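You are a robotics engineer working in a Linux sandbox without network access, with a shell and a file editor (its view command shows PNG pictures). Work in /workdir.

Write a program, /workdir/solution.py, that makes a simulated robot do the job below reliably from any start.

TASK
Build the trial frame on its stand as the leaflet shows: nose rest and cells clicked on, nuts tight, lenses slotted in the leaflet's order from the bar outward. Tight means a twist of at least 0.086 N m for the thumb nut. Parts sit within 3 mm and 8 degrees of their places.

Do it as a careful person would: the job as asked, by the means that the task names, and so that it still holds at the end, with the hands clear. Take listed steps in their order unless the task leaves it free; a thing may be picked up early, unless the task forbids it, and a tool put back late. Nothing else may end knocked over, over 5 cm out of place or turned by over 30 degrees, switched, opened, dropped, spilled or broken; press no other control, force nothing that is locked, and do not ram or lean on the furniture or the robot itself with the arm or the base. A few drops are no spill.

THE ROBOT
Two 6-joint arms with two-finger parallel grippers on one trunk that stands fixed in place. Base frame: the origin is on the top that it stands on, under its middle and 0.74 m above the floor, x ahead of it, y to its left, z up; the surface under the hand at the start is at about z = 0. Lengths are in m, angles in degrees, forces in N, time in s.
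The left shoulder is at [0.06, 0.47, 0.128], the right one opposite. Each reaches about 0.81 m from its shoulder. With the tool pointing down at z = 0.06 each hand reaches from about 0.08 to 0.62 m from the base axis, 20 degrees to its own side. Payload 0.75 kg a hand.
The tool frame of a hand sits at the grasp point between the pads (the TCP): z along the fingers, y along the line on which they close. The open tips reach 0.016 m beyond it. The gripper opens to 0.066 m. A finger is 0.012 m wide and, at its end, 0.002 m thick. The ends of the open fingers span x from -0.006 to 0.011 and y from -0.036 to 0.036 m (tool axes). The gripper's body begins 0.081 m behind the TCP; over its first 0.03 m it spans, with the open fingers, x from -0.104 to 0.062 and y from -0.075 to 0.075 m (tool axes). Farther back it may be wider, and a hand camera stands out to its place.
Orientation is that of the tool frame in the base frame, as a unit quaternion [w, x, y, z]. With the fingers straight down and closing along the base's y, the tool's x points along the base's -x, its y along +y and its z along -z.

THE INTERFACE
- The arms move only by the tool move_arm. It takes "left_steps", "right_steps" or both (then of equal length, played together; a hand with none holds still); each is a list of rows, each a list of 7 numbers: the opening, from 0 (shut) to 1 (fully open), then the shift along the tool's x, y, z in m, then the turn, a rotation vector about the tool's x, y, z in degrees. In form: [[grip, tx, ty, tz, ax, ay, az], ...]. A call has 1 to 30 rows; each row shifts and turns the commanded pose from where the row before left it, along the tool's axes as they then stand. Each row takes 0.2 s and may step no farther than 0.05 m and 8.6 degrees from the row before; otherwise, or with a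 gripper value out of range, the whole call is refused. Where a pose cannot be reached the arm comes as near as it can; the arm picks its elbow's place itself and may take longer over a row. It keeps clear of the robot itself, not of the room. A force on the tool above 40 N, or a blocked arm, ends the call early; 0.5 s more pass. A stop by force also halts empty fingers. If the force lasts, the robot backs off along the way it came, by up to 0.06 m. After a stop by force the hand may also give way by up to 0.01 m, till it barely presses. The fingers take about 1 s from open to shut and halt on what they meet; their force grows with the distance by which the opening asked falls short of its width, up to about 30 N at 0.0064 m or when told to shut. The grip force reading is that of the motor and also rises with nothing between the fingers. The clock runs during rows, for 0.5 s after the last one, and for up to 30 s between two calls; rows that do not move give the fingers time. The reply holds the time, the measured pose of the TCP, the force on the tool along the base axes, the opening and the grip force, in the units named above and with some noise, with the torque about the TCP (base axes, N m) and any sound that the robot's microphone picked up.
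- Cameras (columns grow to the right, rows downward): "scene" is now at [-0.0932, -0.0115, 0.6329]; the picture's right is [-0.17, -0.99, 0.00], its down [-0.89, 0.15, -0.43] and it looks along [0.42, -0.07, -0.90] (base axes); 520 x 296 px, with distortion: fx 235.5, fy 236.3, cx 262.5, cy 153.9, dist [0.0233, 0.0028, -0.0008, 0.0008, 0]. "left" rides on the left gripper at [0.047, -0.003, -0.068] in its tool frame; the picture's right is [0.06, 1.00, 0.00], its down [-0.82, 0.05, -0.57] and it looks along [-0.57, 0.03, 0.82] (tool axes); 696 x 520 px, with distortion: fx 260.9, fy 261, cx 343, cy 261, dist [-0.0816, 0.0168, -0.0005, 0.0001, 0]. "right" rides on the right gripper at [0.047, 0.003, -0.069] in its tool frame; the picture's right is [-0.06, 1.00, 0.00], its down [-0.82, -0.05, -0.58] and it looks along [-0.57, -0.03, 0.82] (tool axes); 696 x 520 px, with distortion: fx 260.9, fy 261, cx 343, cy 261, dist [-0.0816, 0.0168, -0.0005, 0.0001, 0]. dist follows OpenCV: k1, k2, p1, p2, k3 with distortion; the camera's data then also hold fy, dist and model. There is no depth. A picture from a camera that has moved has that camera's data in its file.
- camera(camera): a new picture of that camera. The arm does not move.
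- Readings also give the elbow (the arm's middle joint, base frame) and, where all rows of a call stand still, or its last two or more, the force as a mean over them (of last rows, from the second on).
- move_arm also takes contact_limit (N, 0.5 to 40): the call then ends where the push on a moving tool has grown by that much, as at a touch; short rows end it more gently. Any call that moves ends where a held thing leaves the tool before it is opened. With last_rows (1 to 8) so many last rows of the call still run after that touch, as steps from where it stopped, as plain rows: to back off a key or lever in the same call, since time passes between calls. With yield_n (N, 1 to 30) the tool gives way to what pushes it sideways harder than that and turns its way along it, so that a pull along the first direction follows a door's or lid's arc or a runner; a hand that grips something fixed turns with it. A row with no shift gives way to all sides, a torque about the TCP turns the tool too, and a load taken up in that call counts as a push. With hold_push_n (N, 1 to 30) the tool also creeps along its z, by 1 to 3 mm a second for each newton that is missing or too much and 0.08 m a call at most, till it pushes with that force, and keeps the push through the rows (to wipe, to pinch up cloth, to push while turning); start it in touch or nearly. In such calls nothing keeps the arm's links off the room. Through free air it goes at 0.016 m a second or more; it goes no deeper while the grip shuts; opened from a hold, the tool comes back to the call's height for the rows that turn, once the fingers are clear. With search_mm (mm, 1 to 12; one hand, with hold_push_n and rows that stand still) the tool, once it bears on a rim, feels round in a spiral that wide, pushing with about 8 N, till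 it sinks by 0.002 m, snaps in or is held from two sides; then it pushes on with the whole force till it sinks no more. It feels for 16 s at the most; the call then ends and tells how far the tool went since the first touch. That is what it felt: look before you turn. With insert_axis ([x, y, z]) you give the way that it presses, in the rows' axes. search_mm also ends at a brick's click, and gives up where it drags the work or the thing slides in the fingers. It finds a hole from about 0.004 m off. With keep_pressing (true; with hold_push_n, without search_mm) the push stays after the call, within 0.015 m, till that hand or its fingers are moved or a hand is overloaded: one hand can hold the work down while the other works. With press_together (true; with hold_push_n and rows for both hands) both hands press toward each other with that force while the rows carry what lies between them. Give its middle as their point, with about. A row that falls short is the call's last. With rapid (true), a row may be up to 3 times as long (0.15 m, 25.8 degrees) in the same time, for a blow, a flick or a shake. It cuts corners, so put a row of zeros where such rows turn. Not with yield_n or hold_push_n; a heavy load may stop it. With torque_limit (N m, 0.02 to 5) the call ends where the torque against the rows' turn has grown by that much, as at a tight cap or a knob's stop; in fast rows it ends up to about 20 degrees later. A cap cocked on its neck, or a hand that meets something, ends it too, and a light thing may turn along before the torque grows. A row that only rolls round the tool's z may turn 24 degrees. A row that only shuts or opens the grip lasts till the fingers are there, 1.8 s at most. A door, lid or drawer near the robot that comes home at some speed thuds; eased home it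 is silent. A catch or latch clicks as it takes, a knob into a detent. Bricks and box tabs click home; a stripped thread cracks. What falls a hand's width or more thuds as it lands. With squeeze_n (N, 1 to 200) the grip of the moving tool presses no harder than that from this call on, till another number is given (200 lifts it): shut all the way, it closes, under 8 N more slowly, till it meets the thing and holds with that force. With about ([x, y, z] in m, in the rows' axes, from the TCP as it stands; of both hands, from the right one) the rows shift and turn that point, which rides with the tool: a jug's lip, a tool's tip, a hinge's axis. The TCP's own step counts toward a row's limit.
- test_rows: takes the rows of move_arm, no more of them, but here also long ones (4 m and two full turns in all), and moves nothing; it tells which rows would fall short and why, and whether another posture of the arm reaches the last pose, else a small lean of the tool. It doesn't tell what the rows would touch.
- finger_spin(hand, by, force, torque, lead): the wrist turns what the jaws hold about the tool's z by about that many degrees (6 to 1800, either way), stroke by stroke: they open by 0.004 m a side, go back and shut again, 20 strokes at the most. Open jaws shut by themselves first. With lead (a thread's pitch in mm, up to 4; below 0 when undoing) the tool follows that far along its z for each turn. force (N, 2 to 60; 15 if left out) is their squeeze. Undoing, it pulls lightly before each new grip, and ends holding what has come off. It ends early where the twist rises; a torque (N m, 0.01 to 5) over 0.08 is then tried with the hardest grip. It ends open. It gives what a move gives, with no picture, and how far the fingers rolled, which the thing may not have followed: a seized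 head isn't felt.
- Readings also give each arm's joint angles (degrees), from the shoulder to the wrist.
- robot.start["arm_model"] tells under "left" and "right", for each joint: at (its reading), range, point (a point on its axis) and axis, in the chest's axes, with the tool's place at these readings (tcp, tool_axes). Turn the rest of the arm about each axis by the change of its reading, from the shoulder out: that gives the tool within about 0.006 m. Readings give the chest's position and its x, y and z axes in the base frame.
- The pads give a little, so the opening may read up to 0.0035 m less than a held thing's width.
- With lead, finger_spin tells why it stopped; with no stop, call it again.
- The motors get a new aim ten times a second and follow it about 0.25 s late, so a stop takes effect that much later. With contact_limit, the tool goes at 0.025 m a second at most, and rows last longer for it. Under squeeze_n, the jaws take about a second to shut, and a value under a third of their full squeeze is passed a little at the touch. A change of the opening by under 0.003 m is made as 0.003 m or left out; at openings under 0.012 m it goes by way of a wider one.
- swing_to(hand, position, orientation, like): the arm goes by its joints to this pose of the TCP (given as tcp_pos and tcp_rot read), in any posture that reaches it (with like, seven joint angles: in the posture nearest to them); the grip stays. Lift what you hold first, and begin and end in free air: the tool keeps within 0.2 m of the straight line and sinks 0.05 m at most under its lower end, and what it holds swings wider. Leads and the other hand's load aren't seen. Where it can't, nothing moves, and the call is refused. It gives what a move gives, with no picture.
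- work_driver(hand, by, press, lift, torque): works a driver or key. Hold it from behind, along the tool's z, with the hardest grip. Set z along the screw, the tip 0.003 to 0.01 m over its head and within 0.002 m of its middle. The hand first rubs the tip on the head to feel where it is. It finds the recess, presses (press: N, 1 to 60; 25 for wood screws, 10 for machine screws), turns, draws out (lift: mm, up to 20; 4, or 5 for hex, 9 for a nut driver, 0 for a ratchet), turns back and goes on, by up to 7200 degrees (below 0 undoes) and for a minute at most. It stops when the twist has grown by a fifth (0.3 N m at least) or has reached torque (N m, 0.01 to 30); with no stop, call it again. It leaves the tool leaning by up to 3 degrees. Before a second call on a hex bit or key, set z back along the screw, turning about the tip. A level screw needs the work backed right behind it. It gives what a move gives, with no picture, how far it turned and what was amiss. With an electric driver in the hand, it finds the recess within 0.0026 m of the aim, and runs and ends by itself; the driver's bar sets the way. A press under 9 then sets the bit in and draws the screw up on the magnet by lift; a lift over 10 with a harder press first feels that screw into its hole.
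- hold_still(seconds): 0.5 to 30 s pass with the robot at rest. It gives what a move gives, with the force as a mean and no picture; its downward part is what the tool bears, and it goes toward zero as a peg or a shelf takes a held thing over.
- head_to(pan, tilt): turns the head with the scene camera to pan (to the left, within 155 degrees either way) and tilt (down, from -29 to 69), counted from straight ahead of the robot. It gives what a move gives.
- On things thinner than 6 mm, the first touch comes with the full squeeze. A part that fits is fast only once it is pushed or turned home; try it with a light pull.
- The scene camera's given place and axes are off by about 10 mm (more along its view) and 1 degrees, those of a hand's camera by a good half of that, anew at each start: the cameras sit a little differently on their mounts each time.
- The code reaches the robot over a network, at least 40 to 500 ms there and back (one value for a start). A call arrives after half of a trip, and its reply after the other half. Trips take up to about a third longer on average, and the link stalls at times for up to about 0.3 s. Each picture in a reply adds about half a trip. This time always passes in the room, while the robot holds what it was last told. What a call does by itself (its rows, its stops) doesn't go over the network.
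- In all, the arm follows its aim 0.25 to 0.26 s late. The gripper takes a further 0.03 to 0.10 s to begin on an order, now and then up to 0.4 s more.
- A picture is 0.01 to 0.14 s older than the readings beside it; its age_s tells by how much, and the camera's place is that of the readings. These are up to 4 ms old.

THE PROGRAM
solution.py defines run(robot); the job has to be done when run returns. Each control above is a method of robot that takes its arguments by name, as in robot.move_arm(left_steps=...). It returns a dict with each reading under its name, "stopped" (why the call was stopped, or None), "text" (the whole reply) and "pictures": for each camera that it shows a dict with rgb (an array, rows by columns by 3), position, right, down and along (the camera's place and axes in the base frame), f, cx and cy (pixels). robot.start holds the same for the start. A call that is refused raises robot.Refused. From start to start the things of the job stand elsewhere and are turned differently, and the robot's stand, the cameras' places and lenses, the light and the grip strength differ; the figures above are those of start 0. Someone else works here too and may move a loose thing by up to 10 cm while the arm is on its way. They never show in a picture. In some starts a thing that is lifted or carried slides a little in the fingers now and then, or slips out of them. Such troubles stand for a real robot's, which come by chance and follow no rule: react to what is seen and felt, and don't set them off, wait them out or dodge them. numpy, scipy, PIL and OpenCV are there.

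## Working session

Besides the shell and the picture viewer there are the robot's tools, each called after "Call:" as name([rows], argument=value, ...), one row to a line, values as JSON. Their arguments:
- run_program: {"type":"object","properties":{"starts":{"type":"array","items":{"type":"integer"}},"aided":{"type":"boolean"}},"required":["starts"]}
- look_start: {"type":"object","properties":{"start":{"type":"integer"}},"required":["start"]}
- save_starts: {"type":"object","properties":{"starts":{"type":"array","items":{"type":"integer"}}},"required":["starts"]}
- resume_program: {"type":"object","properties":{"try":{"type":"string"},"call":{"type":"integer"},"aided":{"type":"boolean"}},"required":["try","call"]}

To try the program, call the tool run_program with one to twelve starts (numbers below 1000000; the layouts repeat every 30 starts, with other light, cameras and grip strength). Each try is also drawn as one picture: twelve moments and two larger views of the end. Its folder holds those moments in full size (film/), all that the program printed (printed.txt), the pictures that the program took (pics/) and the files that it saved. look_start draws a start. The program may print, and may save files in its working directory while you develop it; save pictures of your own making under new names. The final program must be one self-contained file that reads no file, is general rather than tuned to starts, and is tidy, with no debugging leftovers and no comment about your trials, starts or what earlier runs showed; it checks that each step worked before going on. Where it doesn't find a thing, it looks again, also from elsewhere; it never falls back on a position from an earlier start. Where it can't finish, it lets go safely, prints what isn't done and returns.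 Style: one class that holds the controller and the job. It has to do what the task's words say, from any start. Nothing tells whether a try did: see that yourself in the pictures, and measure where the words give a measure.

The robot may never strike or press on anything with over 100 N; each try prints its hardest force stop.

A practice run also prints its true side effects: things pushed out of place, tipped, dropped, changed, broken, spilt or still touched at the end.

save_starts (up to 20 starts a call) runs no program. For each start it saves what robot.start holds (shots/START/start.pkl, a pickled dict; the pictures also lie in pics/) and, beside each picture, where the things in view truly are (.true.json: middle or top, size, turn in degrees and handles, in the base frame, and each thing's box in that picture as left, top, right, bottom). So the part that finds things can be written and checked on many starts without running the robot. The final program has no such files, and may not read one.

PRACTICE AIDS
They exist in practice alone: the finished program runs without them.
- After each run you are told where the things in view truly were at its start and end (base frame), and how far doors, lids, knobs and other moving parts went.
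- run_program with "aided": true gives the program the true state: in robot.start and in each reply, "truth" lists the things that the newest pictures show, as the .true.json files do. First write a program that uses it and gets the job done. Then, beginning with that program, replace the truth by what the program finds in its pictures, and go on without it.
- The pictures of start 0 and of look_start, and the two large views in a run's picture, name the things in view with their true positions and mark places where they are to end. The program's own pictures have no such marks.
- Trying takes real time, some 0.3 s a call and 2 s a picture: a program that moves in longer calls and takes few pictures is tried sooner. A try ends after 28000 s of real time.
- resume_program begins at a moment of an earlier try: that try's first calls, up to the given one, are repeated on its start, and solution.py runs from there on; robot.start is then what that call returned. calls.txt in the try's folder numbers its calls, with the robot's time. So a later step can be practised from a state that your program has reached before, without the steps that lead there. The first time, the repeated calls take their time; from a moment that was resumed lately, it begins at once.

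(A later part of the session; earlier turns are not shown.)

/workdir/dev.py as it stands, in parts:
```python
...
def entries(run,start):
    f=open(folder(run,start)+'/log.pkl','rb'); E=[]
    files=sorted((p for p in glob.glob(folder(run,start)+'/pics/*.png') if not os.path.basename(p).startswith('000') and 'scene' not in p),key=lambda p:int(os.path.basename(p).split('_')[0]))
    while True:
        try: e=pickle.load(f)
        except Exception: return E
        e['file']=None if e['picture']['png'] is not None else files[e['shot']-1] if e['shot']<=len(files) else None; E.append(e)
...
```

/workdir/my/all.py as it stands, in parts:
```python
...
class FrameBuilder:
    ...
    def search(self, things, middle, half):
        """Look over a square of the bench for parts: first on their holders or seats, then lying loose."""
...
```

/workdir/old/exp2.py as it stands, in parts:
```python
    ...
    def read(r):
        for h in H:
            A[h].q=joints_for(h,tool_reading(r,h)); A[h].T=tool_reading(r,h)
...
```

View /workdir/my/a.png

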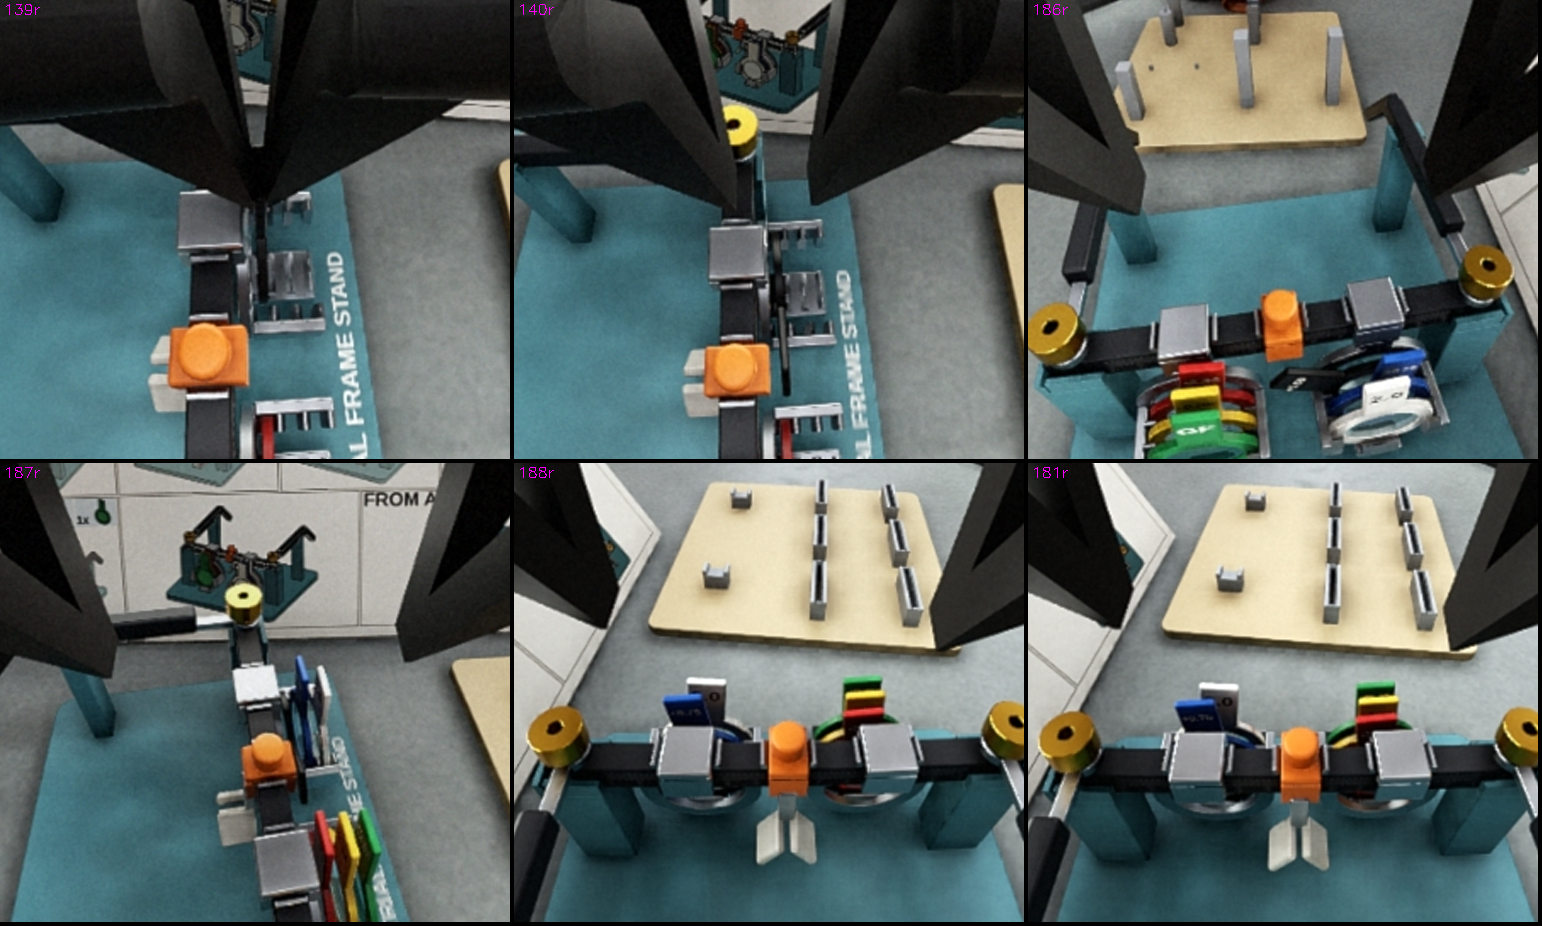

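```bash
cd /workdir && cat my/q23.py; cat > my/q71.py <<'EOF'
# lens inserts: wobble of the descent, final height, and the roll right after
exec(open('dev.py').read()); import re
TN={'red':'minus sphere lens','black':'plus sphere lens','yellow':'minus cylinder lens','blue':'plus cylinder lens','green':'filter lens','white':'prism lens'}
R=[]
for run in 30,35,37:
  for f in sorted(glob.glob(f'runs/{run:03d}_start*')):
    s=int(f.split('start')[1]); E={e['shot']:e['truth'] for e in entries(run,s)}; cur=None
    for l in open(f+'/log.txt'):
        if m:=re.search(r'INSERT \w+ (\w+) lens \[ ?0\. +0\. +(\d+)',l): cur=[m[1],int(m[2]),[]]
        elif cur and (m:=re.search(r' lower (\S+) (\S+)',l)): cur[2].append((float(m[1]),float(m[2])))
        elif cur and cur[2] and (m:=re.search(r' #(\d+) ',l)):
            T={x['name']:x for x in E[int(m[1])]}; L=np.array(cur[2])
            if TN[cur[0]] in T: R.append((run,s,cur[0],cur[1],np.abs(L[:,1]-L[:,0]).max(),L[-1,1],T[TN[cur[0]]]['tilt']))
            cur=None
        elif 'SETBACK' in l: cur=None
X=np.array([r[3:] for r in R]); print(len(X),'drops',np.unique(X[:,0],return_counts=True)); print('wobble',np.percentile(X[:,1],[50,75,90,95,99]),'end',np.percentile(X[:,2],[1,5,50,95]))
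for r in R:
    if r[6]>10 or r[4]>3.5: print(r[:4],np.array(r[4:]))
EOF
python my/q71.py
```

```text
from vw import *
for s in sys.argv[2:]:
    run,s=int(sys.argv[1]),int(s); E={e['shot']:e for e in entries(run,s)}
    for l,sh in shots_after(run,s,'CHECK_FRAME'):
        B,V=views_for(E,sh); o=[]; t=time.time()
        for p in B.parts:
            home=B.fit_in(V,p,B.goal_of(p),SEATS[p.kind].play); d=p.done; p.done=False; best=B.seat_fit(V,p); p.done=d; f=B.seat_fit(V,p)
            o.append(f"{p.name.replace('left ','L').replace('right ','R')[:5]} {merit(home)*100:.0f}/{merit(best)*100:.0f}{'' if B.seated(p,home.place) else ' H!'}{'' if B.seated(p,f.place) else ' NO'+str(B.misfit(p,f.place))}")
        print(s,f'{time.time()-t:.0f}s','; '.join(o))
211 drops (array([ 7.,  8.,  9., 10.]), array([  1,  24, 100,  86]))
wobble [2.16 3.51 4.75 5.59 6.95] end [-4.65 -3.95 -0.86  0.31]
(30, 61, 'red', 9) [ 1.36  0.05 12.  ]
(30, 63, 'red', 9) [3.89 0.1  4.  ]
(30, 63, 'black', 10) [ 6.04 -1.11  4.  ]
(30, 63, 'blue', 10) [ 4.74 -1.1   3.  ]
(30, 63, 'green', 9) [ 4.28 -1.43  8.  ]
(30, 64, 'yellow', 9) [ 3.6  -1.92  8.  ]
(30, 64, 'white', 10) [ 5.78 -4.66  3.  ]
(30, 69, 'red', 8) [ 4.39 -0.2   1.  ]
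(30, 69, 'white', 9) [ 5.16 -0.52  8.  ]
(30, 79, 'black', 8) [ 4.41 -1.27  8.  ]
(30, 86, 'blue', 10) [ 1.86 -0.57 17.  ]
(30, 87, 'black', 10) [ 5.01 -0.47  6.  ]
(30, 87, 'yellow', 10) [ 3.69 -4.51  8.  ]
(30, 87, 'blue', 10) [3.77 0.39 3.  ]
(30, 87, 'white', 10) [ 4.02 -2.79  3.  ]
(30, 88, 'black', 9) [ 5.72 -2.57  4.  ]
(30, 88, 'blue', 10) [ 6.98 -2.1  23.  ]
(30, 88, 'green', 10) [ 4.89 -2.5   6.  ]
(30, 89, 'blue', 9) [ 4.52 -1.33  6.  ]
(35, 100, 'white', 10) [ 6.46 -4.38  6.  ]
(35, 103, 'red', 10) [ 5.14 -2.72 27.  ]
(35, 118, 'black', 9) [ 7.04 -2.4   3.  ]
(35, 118, 'yellow', 10) [ 4.03 -0.61  6.  ]
(35, 118, 'blue', 10) [ 3.69 -0.12  4.  ]
(35, 118, 'green', 10) [ 5.44 -1.84  6.  ]
(35, 119, 'blue', 10) [ 3.7  -2.29  4.  ]
(35, 119, 'green', 10) [ 4.12 -2.1   4.  ]
(35, 77, 'black', 8) [ 1.3   1.12 24.  ]
(35, 77, 'yellow', 9) [6.61 0.34 8.  ]
(35, 80, 'yellow', 8) [ 5.01 -1.65  3.  ]
(35, 80, 'green', 9) [ 4.03 -2.05  1.  ]
(35, 82, 'red', 9) [ 5.29 -3.54  5.  ]
(35, 84, 'green', 9) [ 8.15 -2.65 90.  ]
(35, 90, 'black', 9) [ 3.64 -1.24  7.  ]
(35, 95, 'blue', 10) [ 6.45 -2.78  1.  ]
(35, 95, 'green', 10) [ 6.35 -4.32 90.  ]
(35, 97, 'black', 8) [ 1.24 -2.1  13.  ]
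(37, 101, 'black', 8) [ 2.08 -0.21 23.  ]
(37, 102, 'white', 10) [ 3.99 -2.49  8.  ]
(37, 105, 'yellow', 9) [ 4.64 -2.04  8.  ]
(37, 107, 'red', 9) [4.64 0.06 8.  ]
(37, 107, 'green', 9) [ 4.32 -1.58  2.  ]
(37, 108, 'red', 10) [3.61 0.39 5.  ]
(37, 108, 'black', 8) [ 4.26 -3.06  4.  ]
(37, 108, 'yellow', 10) [ 4.37 -0.11  5.  ]
(37, 108, 'blue', 9) [ 4.28 -5.89  2.  ]
(37, 108, 'green', 10) [ 5.23 -2.77  2.  ]
(37, 109, 'red', 9) [ 4.   -2.24  3.  ]
(37, 109, 'black', 8) [ 5.47 -1.18 61.  ]
(37, 127, 'yellow', 10) [ 6.7  -0.02  4.  ]
(37, 286, 'black', 10) [4.18 0.32 8.  ]
(37, 286, 'yellow', 9) [ 4.75 -0.44  5.  ]
(37, 286, 'blue', 10) [ 4.15 -0.06  3.  ]
(37, 286, 'green', 9) [ 4.18 -4.27  8.  ]
(37, 98, 'red', 9) [ 4.19 -1.69  1.  ]
(37, 98, 'yellow', 10) [ 4.   -2.34  6.  ]
(37, 98, 'blue', 9) [ 4.5  -5.01  3.  ]
(37, 98, 'green', 10) [ 5.09 -4.05  3.  ]
```

```bash
cd /workdir && wc -l src/*.py && cat final.sh build.sh
```

```text
   240 src/a_geom.py
   104 src/b_models.py
   329 src/c_vision.py
   190 src/d_arms.py
   167 src/e_things.py
   267 src/f_control.py
   186 src/g_look.py
   117 src/h_travel.py
   262 src/i_find.py
   193 src/j_plan.py
   426 src/k_hands.py
   138 src/l_job.py
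     4 src/m_run.py
  2623 total
#!/bin/bash
# the final program: the sources without the dev notes
cd /workdir; cat src/[a-z]_*.py | grep -v '^ *self\.note(' > solution.py; python -c "import ast;ast.parse(open('solution.py').read())"; wc -l solution.py; grep -n 'note' solution.py
#!/bin/bash
# build.sh [extra dev files]: concatenates the sources into solution.py
cd /workdir; cat src/[a-z]_*.py "$@" > solution.py; python -c "import ast;ast.parse(open('solution.py').read())"; wc -l solution.py
```

```bash
cd /workdir && cat src/l_job.py src/m_run.py
```

```text
    # -- The job ---------------------------------------------------------------------------------

    def add_parts(self):
        """The parts in the leaflet's order, each with the thing that it goes on and its pose there."""
        sides = (-1, 'left'), (1, 'right')
        bar = self.add_thing('bar', 'bar', self.stand, pose((0, -30, 76)))
        self.add_thing('nose rest', 'nose rest', bar, pose())
        cells = {side: self.add_thing(word + ' cell', 'cell', bar, pose((32 * side, 0, 0))) for side, word in sides}
        arms = {side: self.add_thing(word + ' side arm', 'side arm', bar, pose((70 * side, 0, 0))) for side, word in sides}
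        for side, word in sides:
            arms[side].nut = self.add_thing(word + ' nut', 'nut', bar, pose((70 * side, 0, 3)))
        for slot, side in itertools.product(range(3), cells):
            name = LENS_ORDER[side][slot] + ' lens'
            self.add_thing(name, name, cells[side], pose((0, SLOTS[slot], -36.3)))
        return self.things[len(self.plates):]

    def recover(self):
        """After a setback: let go of what is not held properly, and get the hands up and free."""
        for arm in self.arms:
            if arm.load and arm.opening < arm.bite - min(3, arm.bite / 2):
                self.lose(arm.load)
            if arm.load is None and 66 * arm.grip < arm.opening - 0.5:
                self.set_grip(arm, arm.opening + 8)
            path = self.rise(arm, arm.q)
            if len(path) > 1:
                self.move(arm, path, 12, learn=False)

    def attempt(self, step, *arguments):
        """Do a step, and after a setback get the hands free again; tells whether the step went through."""
        self.heard = ''
        try:
            step(*arguments)
        except Setback as setback:
            self.trouble = str(setback)
            self.note('SETBACK', setback)
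            self.recover()
            return False
        return True

    def review_load(self, arm):
        """Have another look at a part that did not show in the hand, against the bare bench."""
        thing = arm.load
        thing.reviews += 1
        self.over_bare_spot(arm)
        thing.examined = thing.reviews < 4 and thing in self.look(arm).seen
        if not thing.examined:
            self.set_aside(arm)

    def make_way(self, thing):
        """There is no way to a part's place: put it down anew, look again, or take a loose neighbour away."""
        def apart(part):
            return -depth_in(part.shape, carry(inv(self.place_of(part)) @ self.place_of(thing), thing.shape.hull), 40).max()

        thing.examined, thing.impasses = False, thing.impasses + 1
        if thing.state == 'held':
            self.set_aside(thing.parent)
        elif thing.impasses > 1:
            loose = [part for part in self.parts if part is not thing and part.state == 'loose' and part.kind != 'lens']
            for part in sorted((part for part in loose if apart(part) < 40), key=apart):
                if not part.examined:
                    self.examine(part)
                if part.state == 'loose' and (ways := self.ways_to_pick(part)):
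                    min(ways.values(), key=lambda way: way[0])[1]()
                    break

    def advance(self, thing):
        """Do the next thing that a part needs."""
        holder = next((arm for arm in self.arms if arm.load and arm.load is not thing), None)
        if not all(plate.examined for plate in self.plates):
            self.survey()
        elif holder and (thing.examined or thing.state != 'placed'):
            self.set_aside(holder)
        elif thing.state == 'unseen':
            self.find(thing)
        elif thing.state == 'held' and not thing.examined:
            self.review_load(thing.parent)
        elif not thing.examined:
            self.examine(thing)
        elif thing.state != 'placed':
            (self.plan(thing) or functools.partial(self.make_way, thing))()
        elif thing.kind == 'nut' and thing.run > 30:
            self.spin(thing, min(thing.run, 1100), NUT_WIDTH - 2.5)
        elif thing.kind == 'nut':
            self.tighten(thing)
        elif thing.kind == 'bar' and thing.pushes < 5:
            self.reseat(thing)
        elif self.captive(thing, self.place_of(thing)):
            self.right_side_arm(thing)
        elif thing.kind == 'lens' or thing.pushes > (5 if self.seated(thing) else 1):
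            self.lay(thing, self.place_of(thing))
        else:
            self.push_home(thing)

    def undone(self):
        return [part for part in self.parts if not (part.done and part.examined)]

    def work(self):
        """Go on with the first part that is not done; tells whether all got done within a fair number of steps."""
        while self.undone():
            thing = self.undone()[0]
            thing.steps += 1
            if thing.steps + 3 * thing.impasses > MOST_STEPS:
                return False
            self.attempt(self.advance, thing)
        return True

    def check_frame(self):
        """Look over the finished frame from several sides; a part that does not show in its seat is to be examined."""
        views = self.look_around(carry(self.place_of(self.stand), (0, -25, 60)), 170, 3)
        for part in self.parts:
            fit = views and self.seat_fit(views, part)
            part.examined = bool(fit) and merit(fit) > FAINT and self.seated(part, fit.place)
            part.askew = part.kind == 'lens' and (not part.examined or abs(rotvec(inv(self.goal_of(part)) @ fit.place)[1]) > 12)
            self.note('final', part.name, part.examined, float(merit(fit)), fit.count, *self.misfit(part, fit.place), float(rotvec(inv(self.goal_of(part)) @ fit.place)[1]))

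    def finish(self):
        """Stand the lenses' tabs upright and check the frame, till all is well or that has been tried thrice."""
        for _ in range(3):
            for cell, slots in itertools.product(self.parts[2:4], ((0, 1), (1, 2))):
                if any(lens.askew for lens in self.riders(cell)):
                    self.attempt(self.straighten, cell, slots) or self.attempt(self.straighten, cell, slots)
            self.attempt(self.check_frame)
            if not self.undone() and not any(part.askew for part in self.parts) or not self.work():
                return

    def build(self):
        """The whole job. Whatever comes of it, the hands end empty and clear, and what is not done is told."""
        if any(self.attempt(self.get_bearings) for _ in range(3)) and self.work():
            self.finish()
        for arm in self.arms:
            for _ in range(2):
                if arm.load:
                    self.attempt(self.set_aside, arm)
        for arm in self.arms:
            self.attempt(self.park, arm)
        if self.undone():
            print('Not done:', ', '.join(part.name for part in self.undone()) + '. Last trouble:', self.trouble)


def run(robot):
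    FrameBuilder(robot).build()
```

```bash
cd /workdir && cat src/k_hands.py
```

```text
    # -- Handling the parts ----------------------------------------------------------------------

    def hover(self, arm, tool):
        """Travel to straight above a pose, with the hand and its load over the top of things."""
        height = max(30, CEILING - 10 - carry(tool, self.extent(arm))[:, 2].min())
        self.travel(arm, self.posture(arm, lifted(tool, height)))

    def glide(self, arm, tool, pace=12.0):
        self.follow(arm, self.line_to(arm, tool), pace)

    def back_off(self, arm, direction, distance):
        """Move away from something, first along the fingers if they are empty, whatever the commanded pose is."""
        first = self.place_of(arm) @ pose((0, 0, 0 if arm.load else -10))
        self.move(arm, self.line_to(arm, first, pose((distance - 10 * (not arm.load)) * direction) @ first), 10, learn=False)

    def see(self, arm, thing, *others):
        """Look at a part or a plate that has to show, and to be where it was; so has the hand's load."""
        def middle(node):
            return inv(self.place_of(arm)) @ self.place_of(node) @ pose(node.shape.middle)

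        before = {node: middle(node) for node in (thing, arm.load) if node}
        view = self.look(arm, thing, *others)
        for node, was in before.items():
            # The fingers' opening vouches for a lens, which is seen edge on, and for a part that shows poorly.
            felt = node is arm.load and (node.kind == 'lens' or node.reviews) and abs(arm.opening - arm.bite) < 0.7
            if not felt and not {node, *self.riders(node)} & set(view.seen):
                node.examined = False
                raise Setback(f'the {node.name} does not show')
            shift, turn = np.linalg.norm(np.split(gap(middle(node), was), 2), axis=1)
            if shift > 12 or (turn > 12 and node.kind != 'nut'):
                raise Setback(f'the {node.name} has moved')
        return view

    def approach(self, arm, target, along, keys, things, tolerance, aside=np.zeros(3), start=16):
        """Bring the tool exactly to a pose from a little way off, looking on the way. The target gives that pose."""
        def before(distance, share=0):
            return pose(share * aside - distance * along) @ target()

        for attempt in range(4):
            trim = arm.trim if attempt else np.zeros(6)
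            away = gap(target(), self.place_of(arm))[:3] @ along
            self.follow(arm, self.line_to(arm, before(max(start, away - 12), 1), before(start, 1)), 10)
            arm.trim = trim
            for distance in range(start - 6, 15, -6):
                self.check(arm, self.inch(arm, before(distance, 1), keys.mean(0), along))
            if attempt == 0:
                self.see(arm, *things)
            for distance, share in (12, 0.3), (8.5, 0), (5.5, 0), (2.5, 0), (0, 0):
                self.check(arm, self.inch(arm, before(distance, share), keys.mean(0), along))
            if arm.load and attempt < 2:
                self.see(arm, *things)
            if np.linalg.norm(self.aside(arm, target(), keys, along), axis=1).max() < tolerance + 0.25 * attempt:
                return
        raise Setback(f'the {arm.name} hand does not come into line')

    def lower(self, arm, tool, key, depth, up=EZ):
        """Go on down to some depth below a pose, or till the hand bears on something or a clip snaps.

        Gives how high above the pose the key point of the tool stays.
        """
        def height(place):
            return (carry(place, key) - carry(tool, key)) @ up

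        asked, here = height(links(arm.name, arm.wanted, arm.errors)[-1]), height(self.place_of(arm))
        free, self.touched = arm.force, True
        while here > 0.4 - depth and asked > here - 9 and 'snap' not in self.heard:
            asked -= np.clip(here + depth, 0.8, 3)
            stopped = self.inch(arm, pose(asked * up) @ tool, key, -up)
            last, here = here, height(self.place_of(arm))
            self.note('lower', float(asked), float(here), arm.force, FrameBuilder.aside(self, arm, tool, key[None], up)[0])
            if stopped or ((arm.force - free) @ up > 6 and last - here < 0.8):
                break
        return here

    def press(self, arm, key, most, travel):
        """Press straight down ever harder, till a clip snaps or the hand has sunk by some way or slides aside."""
        start, lead = carry(self.place_of(arm), key), yielding(arm.name, arm.q, key, -EZ)
        rest = arm.q + drag(arm.q, np.sign(lead) * (0, 1, 1, 0, 0, 0)) + arm.bias[1]
        for push in range(4, 70, 4):
            shift = carry(self.place_of(arm), key) - start
            self.note('press', shift, float(arm.force[2]))
            if ('snap' in self.heard or not arm.sure or arm.force[2] > most
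                    or shift[2] < -travel or np.linalg.norm(shift[:2]) > 2.5):
                break
            self.send(arm, [rest + push * lead])

    def take_hold(self, arm, thing, grasp):
        """Shut the fingers on a part, which they turn and centre between them."""
        self.set_grip(arm, 0)
        if not max(0.8, grasp.width - 4.5) < arm.opening < grasp.width + 1.5:
            raise Setback(f'the {thing.name} is not between the fingers as it should be')
        local, pinch = inv(self.place_of(arm)) @ self.place_of(thing), carry(grasp.tool, BITE)
        axis = local[:3, :3] @ grasp.tool[:3, 1]
        turned = rot(unit(np.cross(axis, EY)) * angle_between(axis, EY)) @ local[:3, :3]
        local = pose(carry(local, pinch) * (1, 0, 1), turned) @ pose(-pinch)
        self.put(thing, arm, self.place_of(arm) @ local, 'held')
        self.loosen(thing, (1, 0.4, 1, 1, 3, 1.5))
        arm.load, arm.bite = thing, arm.opening
        thing.width, thing.examined, thing.reviews = grasp.width, True, 0
        for rider in self.riders(thing):
            rider.examined = False

    def let_go(self, arm, opening):
        self.relax(arm)
        arm.load = None
        self.set_grip(arm, opening)
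        self.back_off(arm, EZ, 35)

    def pick(self, arm, thing, grasp, turn, opening):
        def target():
            return self.place_of(thing) @ grasp.tool

        self.lay(thing, self.place_of(thing) @ turn)
        thing.failed.append((arm, grasp))
        arm.grip = opening / 66
        self.hover(arm, target())
        self.see(arm, thing)
        points = self.obstacles(thing, target()[:3, 3])
        narrow = [z for z in range(16, 60, 6) if self.clearance(points, lifted(target(), z), opening, opening) < 4]
        self.approach(arm, lambda: lifted(target(), 2), -EZ, BITE[None], [thing], 1.2, start=max([4, *narrow]) + 12)
        thing.examined = False
        # Where the fingertips have to come close to the top that the part lies on, they feel for that top.
        spare = self.headroom(target(), opening)
        if self.lower(arm, target(), BITE, 3 if spare < 1 else 0) > 3:
            raise Setback(f'the fingers do not get down beside the {thing.name}')
        self.relax(arm)
        plate, foot = thing.parent, self.place_of(arm)
        self.take_hold(arm, thing, grasp)
        self.back_off(arm, EZ, 25)
        view = self.see(arm, thing)
        if plate and plate not in view.seen and self.tipped(view, plate):
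            self.glide(arm, foot, 4)
            self.lay(thing, self.place_of(thing))
            self.let_go(arm, opening)
            thing.examined = False
            raise Setback(f'the {thing.name} sticks to the {plate.name}')
        thing.failed.pop()

    def hand_over(self, thing, grasp, place):
        giver = thing.parent
        taker = self.other(giver)

        def target():
            return self.place_of(thing) @ grasp.tool

        self.travel(giver, joints_for(giver.name, place @ inv(thing.local), giver.errors))
        self.loosen(thing, CARRIED)
        self.see(giver, thing)
        taker.grip = min(66, grasp.width + 12) / 66
        self.travel(taker, joints_for(taker.name, target() @ pose((0, 0, -STAND_OFF)), taker.errors), beside=True)
        width = thing.width
        try:
            self.see(taker, thing)
            self.glide(taker, target() @ pose((0, 0, -40)))
            self.see(taker, thing)
            self.approach(taker, target, target()[:3, 2], BITE[None], [thing], 1.2)
            self.take_hold(taker, thing, grasp)
        except Setback:
            thing.failed.append((taker, grasp))
            self.set_grip(taker, grasp.width + 12)
            self.back_off(taker, -self.place_of(taker)[:3, 2], STAND_OFF / 2)
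            raise
        giver.load = None
        self.set_grip(giver, width + 10)
        self.back_off(giver, -self.place_of(giver)[:3, 2], STAND_OFF)
        self.see(taker, thing)

    def lay_down(self, arm, thing, place):
        """Put a part down on the bench, to take it anew."""
        def target():
            return place @ inv(thing.local)

        self.hover(arm, target())
        self.loosen(thing, CARRIED)
        self.see(arm, thing)
        self.glide(arm, lifted(target(), 9))
        self.lower(arm, target(), BITE, 4)
        self.lay(thing, place)
        self.let_go(arm, thing.width + 12)
        thing.examined = thing in self.look(arm, thing).seen

    def set_aside(self, arm):
        """Put down on a bare spot, by feel, what a hand holds in a way that is not known or of no use."""
        thing = arm.load
        self.over_bare_spot(arm)
        tool = lifted(self.place_of(arm), 19 - self.place_of(arm)[2, 3])
        self.glide(arm, lifted(tool, min(2 * thing.shape.radius, CEILING - 30)))
        self.lower(arm, tool, BITE, 0)
        self.lose(thing)
        self.let_go(arm, thing.width + 20)

    # -- Fitting the parts -----------------------------------------------------------------------

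    def see_seat(self, arm, thing):
        """Look at the place where a part goes. The bar is free to roll a little in its pockets."""
        bar = self.parts[0]
        if thing is bar:
            self.see(arm, self.stand)
            return
        self.loosen(bar, (0.1, 0.2, 0, 1.5, 0, 0))
        view = self.see(arm, self.stand, thing.base, bar, thing)
        sound = self.seated(bar) if bar in view.seen else self.fit(view, bar).count < 200
        if self.touched and not sound:
            bar.examined = self.touched = False
            raise Setback('the bar is not as it was')

    def rises(self, thing, place=None):
        """How high each of the spots on top of a part stands above where it belongs."""
        tops, place = SEATS[thing.kind].tops, self.place_of(thing) if place is None else place
        return (carry(inv(self.goal_of(thing)) @ place, tops) - tops)[:, 2]

    def height_of(self, thing):
        """How high a part stands on its seat: a nut by the turns that it has left, any other by its looks."""
        return thing.run * NUT_LEAD if thing.kind == 'nut' else self.rises(thing).max()

    def seated(self, thing, place=None):
        """Whether a part is down on its seat. A bar that has rolled in its pockets stands a little higher."""
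        place = self.place_of(thing) if place is None else place
        shift, turn = self.misfit(thing, place)
        spare = 0.2 * abs(rotvec(inv(self.goal_of(thing)) @ place)[0]) if thing.kind == 'bar' else 0
        return np.linalg.norm(shift) < 2.6 + spare and turn < 7 and self.rises(thing, place).max() < 2.4 + spare

    def expect_seated(self, thing, height):
        self.put(thing, thing.base, self.goal_of(thing) @ pose(height * EZ), 'placed')
        self.loosen(thing, SEATS[thing.kind].play)

    def insert(self, arm, thing, offset, opening):
        """Bring the part in the hand onto its seat, or to an offset from that, and let it go."""
        seat, beside = SEATS[thing.kind], DITHER[thing.misses % len(DITHER)]
        entry, (_, back, up) = seat.entry - offset[2, 3], self.goal_of(thing)[:3, :3].T
        hemmed_in = any(part.base is thing.base and part.state == 'placed' and part.goal[1, 3] < thing.goal[1, 3]
                        for part in self.parts)
        behind = back * (0 if hemmed_in else seat.behind)

        def target(height=0.0):
            return self.goal_of(thing) @ pose((*beside, height)) @ offset @ inv(thing.local)

        self.hover(arm, pose(behind) @ target(entry))
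        self.loosen(thing, CARRIED)
        self.see_seat(arm, thing)
        keys = carry(thing.local, seat.keys)
        self.approach(arm, lambda: target(entry + 1.5), -up, keys, [self.stand, thing.base], 0.8, behind)
        height = self.lower(arm, target(), keys.mean(0), 0 if offset[2, 3] else 3, up)
        if thing.kind == 'nut':
            self.feel_for_stud(arm, thing, target, height)
        elif height > seat.catch and 'snap' not in self.heard:
            thing.misses += 1
            raise Setback(f'the {thing.name} does not go in')
        over_seat = np.linalg.norm(carry(inv(thing.local), BITE)[:2]) < 5
        if thing.kind in CLIPS and over_seat and angle_between(self.place_of(arm)[:3, 2], -EZ) < 20:
            self.press(arm, carry(thing.local, (0, 0, 0)), 24, 3.5)
        thing.done = thing.kind in CLIPS and 'snap' in self.heard
        thing.fitted, thing.run, thing.pushes = True, NUT_RUN, 0
        self.expect_seated(thing, 0 if thing.done else seat.left)
        self.let_go(arm, opening)
        self.check_fit(arm, thing)

    def feel_for_stud(self, arm, nut, target, height):
        """If a nut has not sunk as far as it should, try it a little aside, till it sinks.

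        It is never drawn back up: once its thread has caught, the whole frame would come along.
        """
        key, axes, first = nut.local[:3, 3], self.goal_of(nut)[:3, :3], height
        for beside in PROBES if abs(first - SEATS['nut'].left) > 1.9 else ():
            shift = pose(axes[:, :2] @ beside)
            self.relax(arm)
            for lift in 2, 2.5, 1:
                self.check(arm, self.inch(arm, shift @ target(first + lift), key, -axes[:, 2]))
            if self.lower(arm, shift @ target(first - 4), key, 1, axes[:, 2]) < 1.8:
                break

    def check_fit(self, arm, thing):
        """See how a part sits once the hand has left it; where that is not plain, it is left to be examined."""
        shows = thing in self.look(arm, thing.base, thing).seen
        self.note('sits', shows, *self.misfit(thing, self.place_of(thing)), self.rises(thing))
        if thing.kind in FASTENED:
            thing.examined = thing.done or (shows and self.in_seat(thing, self.place_of(thing)))
        else:
            thing.done = thing.done or (shows and self.seated(thing))
            thing.examined = thing.done and (thing.kind != 'side arm' or thing.pushes > 0)

    def come_down_on(self, thing, spot, key, opening, turns, upright=1, stop=3):
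        """Bring a point of an empty hand to just above a spot of a part that is on its seat."""
        arm, local = self.stance(thing, spot, key, opening, turns, upright)

        def target(height=0.0):
            return self.goal_of(thing) @ pose((height + self.height_of(thing)) * EZ) @ local

        arm.grip = opening / 66
        self.hover(arm, target())
        self.see_seat(arm, thing)
        self.approach(arm, lambda: target(stop), -EZ, key[None], [self.stand, thing.base, thing], 0.8)
        return arm, target()

    def push_home(self, thing):
        """Press a part down with the shut fingers, each time a little harder."""
        rises = self.rises(thing)
        arm, tool = self.come_down_on(thing, SEATS[thing.kind].tops[rises.argmax()], TIP, 0, ANY_WAY)
        rise = self.height_of(thing)
        rise += self.lower(arm, tool, TIP, rise + 3.5)
        thing.pushes += 1
        thing.done = abs(rise) < 2.4 and np.sum(rises > 2.4) < 2
        if thing.kind in CLIPS:
            self.press(arm, TIP, 29 + 4 * thing.pushes, rise + 3)
            thing.done = 'snap' in self.heard or (thing.done and thing.pushes > 3)
        self.expect_seated(thing, 0 if thing.done else np.clip(rise, 0, 8))
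        self.relax(arm)
        self.back_off(arm, EZ, 35)
        self.check_fit(arm, thing)

    def reseat(self, bar):
        """Put an end of the bar that has ridden up on its pocket back in, without lifting the other end."""
        spot = np.array([-52, 52])[self.rises(bar).argmax()], 0, -4
        arm, tool = self.come_down_on(bar, spot, BITE, 32, [(0, 0, 0), (180, 0, 0)], stop=0)
        along = self.misfit(bar, self.place_of(bar))[0][0] * self.goal_of(bar)[:3, 0]
        tool, rise = pose(-along) @ tool, self.height_of(bar)
        bar.pushes += 1
        for opening in 20, 12, 5:
            self.set_grip(arm, opening)
        for lift in 1, 1:
            self.check(arm, self.inch(arm, lifted(tool, lift), BITE, -EZ))
        self.lower(arm, tool, BITE, rise + 1)
        self.expect_seated(bar, 0)
        self.let_go(arm, 24)
        self.check_fit(arm, bar)
        for rider in self.riders(bar):
            rider.examined = rider.examined and rider.kind != 'side arm'

    def right_side_arm(self, thing):
        """Set right a side arm that has its nut on. If it is out of its fork, the nut is undone some turns first."""
        if self.misfit(thing, self.place_of(thing))[1] < 5:
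            self.push_home(thing)
        elif thing.nut.run < 900:
            thing.examined = False
            self.spin(thing.nut, -1200, NUT_WIDTH - 5)
        else:
            self.swing_back(thing)

    def swing_back(self, thing):
        """Tip up a side arm that has swung round its stud, and bring it back over the wall of its fork."""
        swung, pinch = inv(self.goal_of(thing)) @ self.place_of(thing), (0, 55, 5.5)
        (pitch, _, angle), spot = rotvec(swung), carry(swung, pinch) - self.height_of(thing) * EZ
        arm, tool = self.come_down_on(thing, spot, BITE, 26, [(angle - 90, 0, 0), (angle + 90, 0, 0)], stop=0)
        self.set_grip(arm, 5)
        stages = [(1, tip) for tip in np.linspace(pitch, 13, 8)[1:]] + [(share, 13) for share in (0.99, 0.7, 0.4, 0.1, 0)]
        for share, tip in stages + [(0, 10), (0, 7), (0, 4), (0, 2)]:
            at = carry(self.goal_of(thing) @ turn_z(share * angle) @ pose(turn=tip * EX), pinch)
            axes = rot((share - 1) * angle * EZ) @ tool[:3, :3]
            self.check(arm, self.inch(arm, pose(at, axes) @ pose(-BITE), BITE, EZ * (share == 1)))
        self.expect_seated(thing, 0)
        self.let_go(arm, 22)
        thing.examined, thing.impasses = False, thing.impasses + 1

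    def straighten(self, cell, slots):
        """Stand the tabs of two lenses in a cell upright, by closing the fingers loosely on them from both sides."""
        spot = 0, np.mean([SLOTS[slot] for slot in slots]), -3.7
        arm, _ = self.come_down_on(cell, spot, TIP, 54, ALONG, stop=0)
        for opening in 42, 30, 21, 15.5, 30, 41:
            self.set_grip(arm, opening)
        self.back_off(arm, EZ, 35)

    def surround(self, nut, key):
        """Bring the open fingers down around a nut; gives the arm, its pose and how far it can roll back and forth.

        A push along the bar would lever the bar's other end out of its pocket. So the fingers close
        across the bar, a little inward of the nut, and the strokes are short.
        """
        def clear(angle):
            q = arm.q - SIDE[arm.name] * angle * np.eye(6)[5]
            return abs(q[5]) < 160 and self.hand_gap(arm, q, NUT_WIDTH + 10) > 0

        arm, tool = self.come_down_on(nut, (-0.5 * np.sign(nut.goal[0, 3]), 0, 5.5), key, NUT_WIDTH + 10, ACROSS, 4)
        self.lower(arm, tool, key, 0)
        arm.way = np.zeros(6)
        self.keep_station(arm, tool)
        back, forth = (max([0, *itertools.takewhile(clear, range(5 * way, 40 * way, 5 * way))], key=abs)
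                       for way in (-1, 1))
        if forth - back < 25:
            raise Setback(f'there is no room to turn the {nut.name}')
        return arm, tool, back, forth

    def keep_station(self, arm, tool):
        """Lean the joints' aims against the way that a rolling hand has crept from its pose."""
        self.note('station', carry(self.place_of(arm), 16 * EZ) - carry(tool, 16 * EZ))
        q = self.posture(arm, tool)
        arm.way = np.clip(0.8 * arm.way + 0.5 * (q - arm.q), -0.5, 0.5)
        self.send(arm, [np.r_[(q + drag(q, arm.way) + arm.offset)[:5], arm.aim[5]]])

    def leave_nut(self, arm, nut):
        self.set_grip(arm, NUT_WIDTH + 10)
        self.expect_seated(nut, self.height_of(nut))
        self.back_off(arm, EZ, 25)
        self.check_fit(arm, nut)

    def spin(self, nut, angle, grip):
        """Run a nut down its stud by an angle, or back up, stroke by stroke."""
        arm, tool, back, forth = self.surround(nut, np.array([0.3, 0, 16]))
        count = math.ceil(abs(angle) / (forth - back))
        stroke, nut.done = angle // count, False
        self.roll(arm, (NUT_WIDTH + 10, back if angle > 0 else forth))
        for k in range(count):
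            self.keep_station(arm, lifted(tool, -k * stroke * NUT_LEAD))
            nut.run -= stroke
            self.roll(arm, (grip, stroke), (grip, 0), (NUT_WIDTH + 8, -stroke))
        self.leave_nut(arm, nut)

    def tighten(self, nut):
        """Turn a nut on in small steps with the hardest grip, till the wrist feels that it is tight."""
        arm, tool, back, forth = self.surround(nut, np.array([1.7, 0, 16]))
        back, twists = max(back, -30), [0.0] * 8
        count = (min(forth, 30) - back) // 3
        for k in range(4 * count):
            if k % count == 0:
                self.roll(arm, (NUT_WIDTH + 10, -3 * count if k else back))
                self.keep_station(arm, tool)
            self.roll(arm, (0, 3))
            if not NUT_WIDTH - 4 < arm.opening < NUT_WIDTH + 2:
                nut.examined = False
                raise Setback(f'the {nut.name} is not between the fingers')
            twists.append(-arm.torque @ links(arm.name, arm.q)[-1][:3, 2] - WRIST_FRICTION)
            nut.done = np.mean(twists[-3:]) > 1.4 * TIGHT or np.mean(twists[-8:]) > TIGHT
            if nut.done:
                break
        self.note('twists', len(twists) - 8, ' '.join(f'{t * 100:.0f}' for t in twists[8:]), arm.force)
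        self.leave_nut(arm, nut)
```

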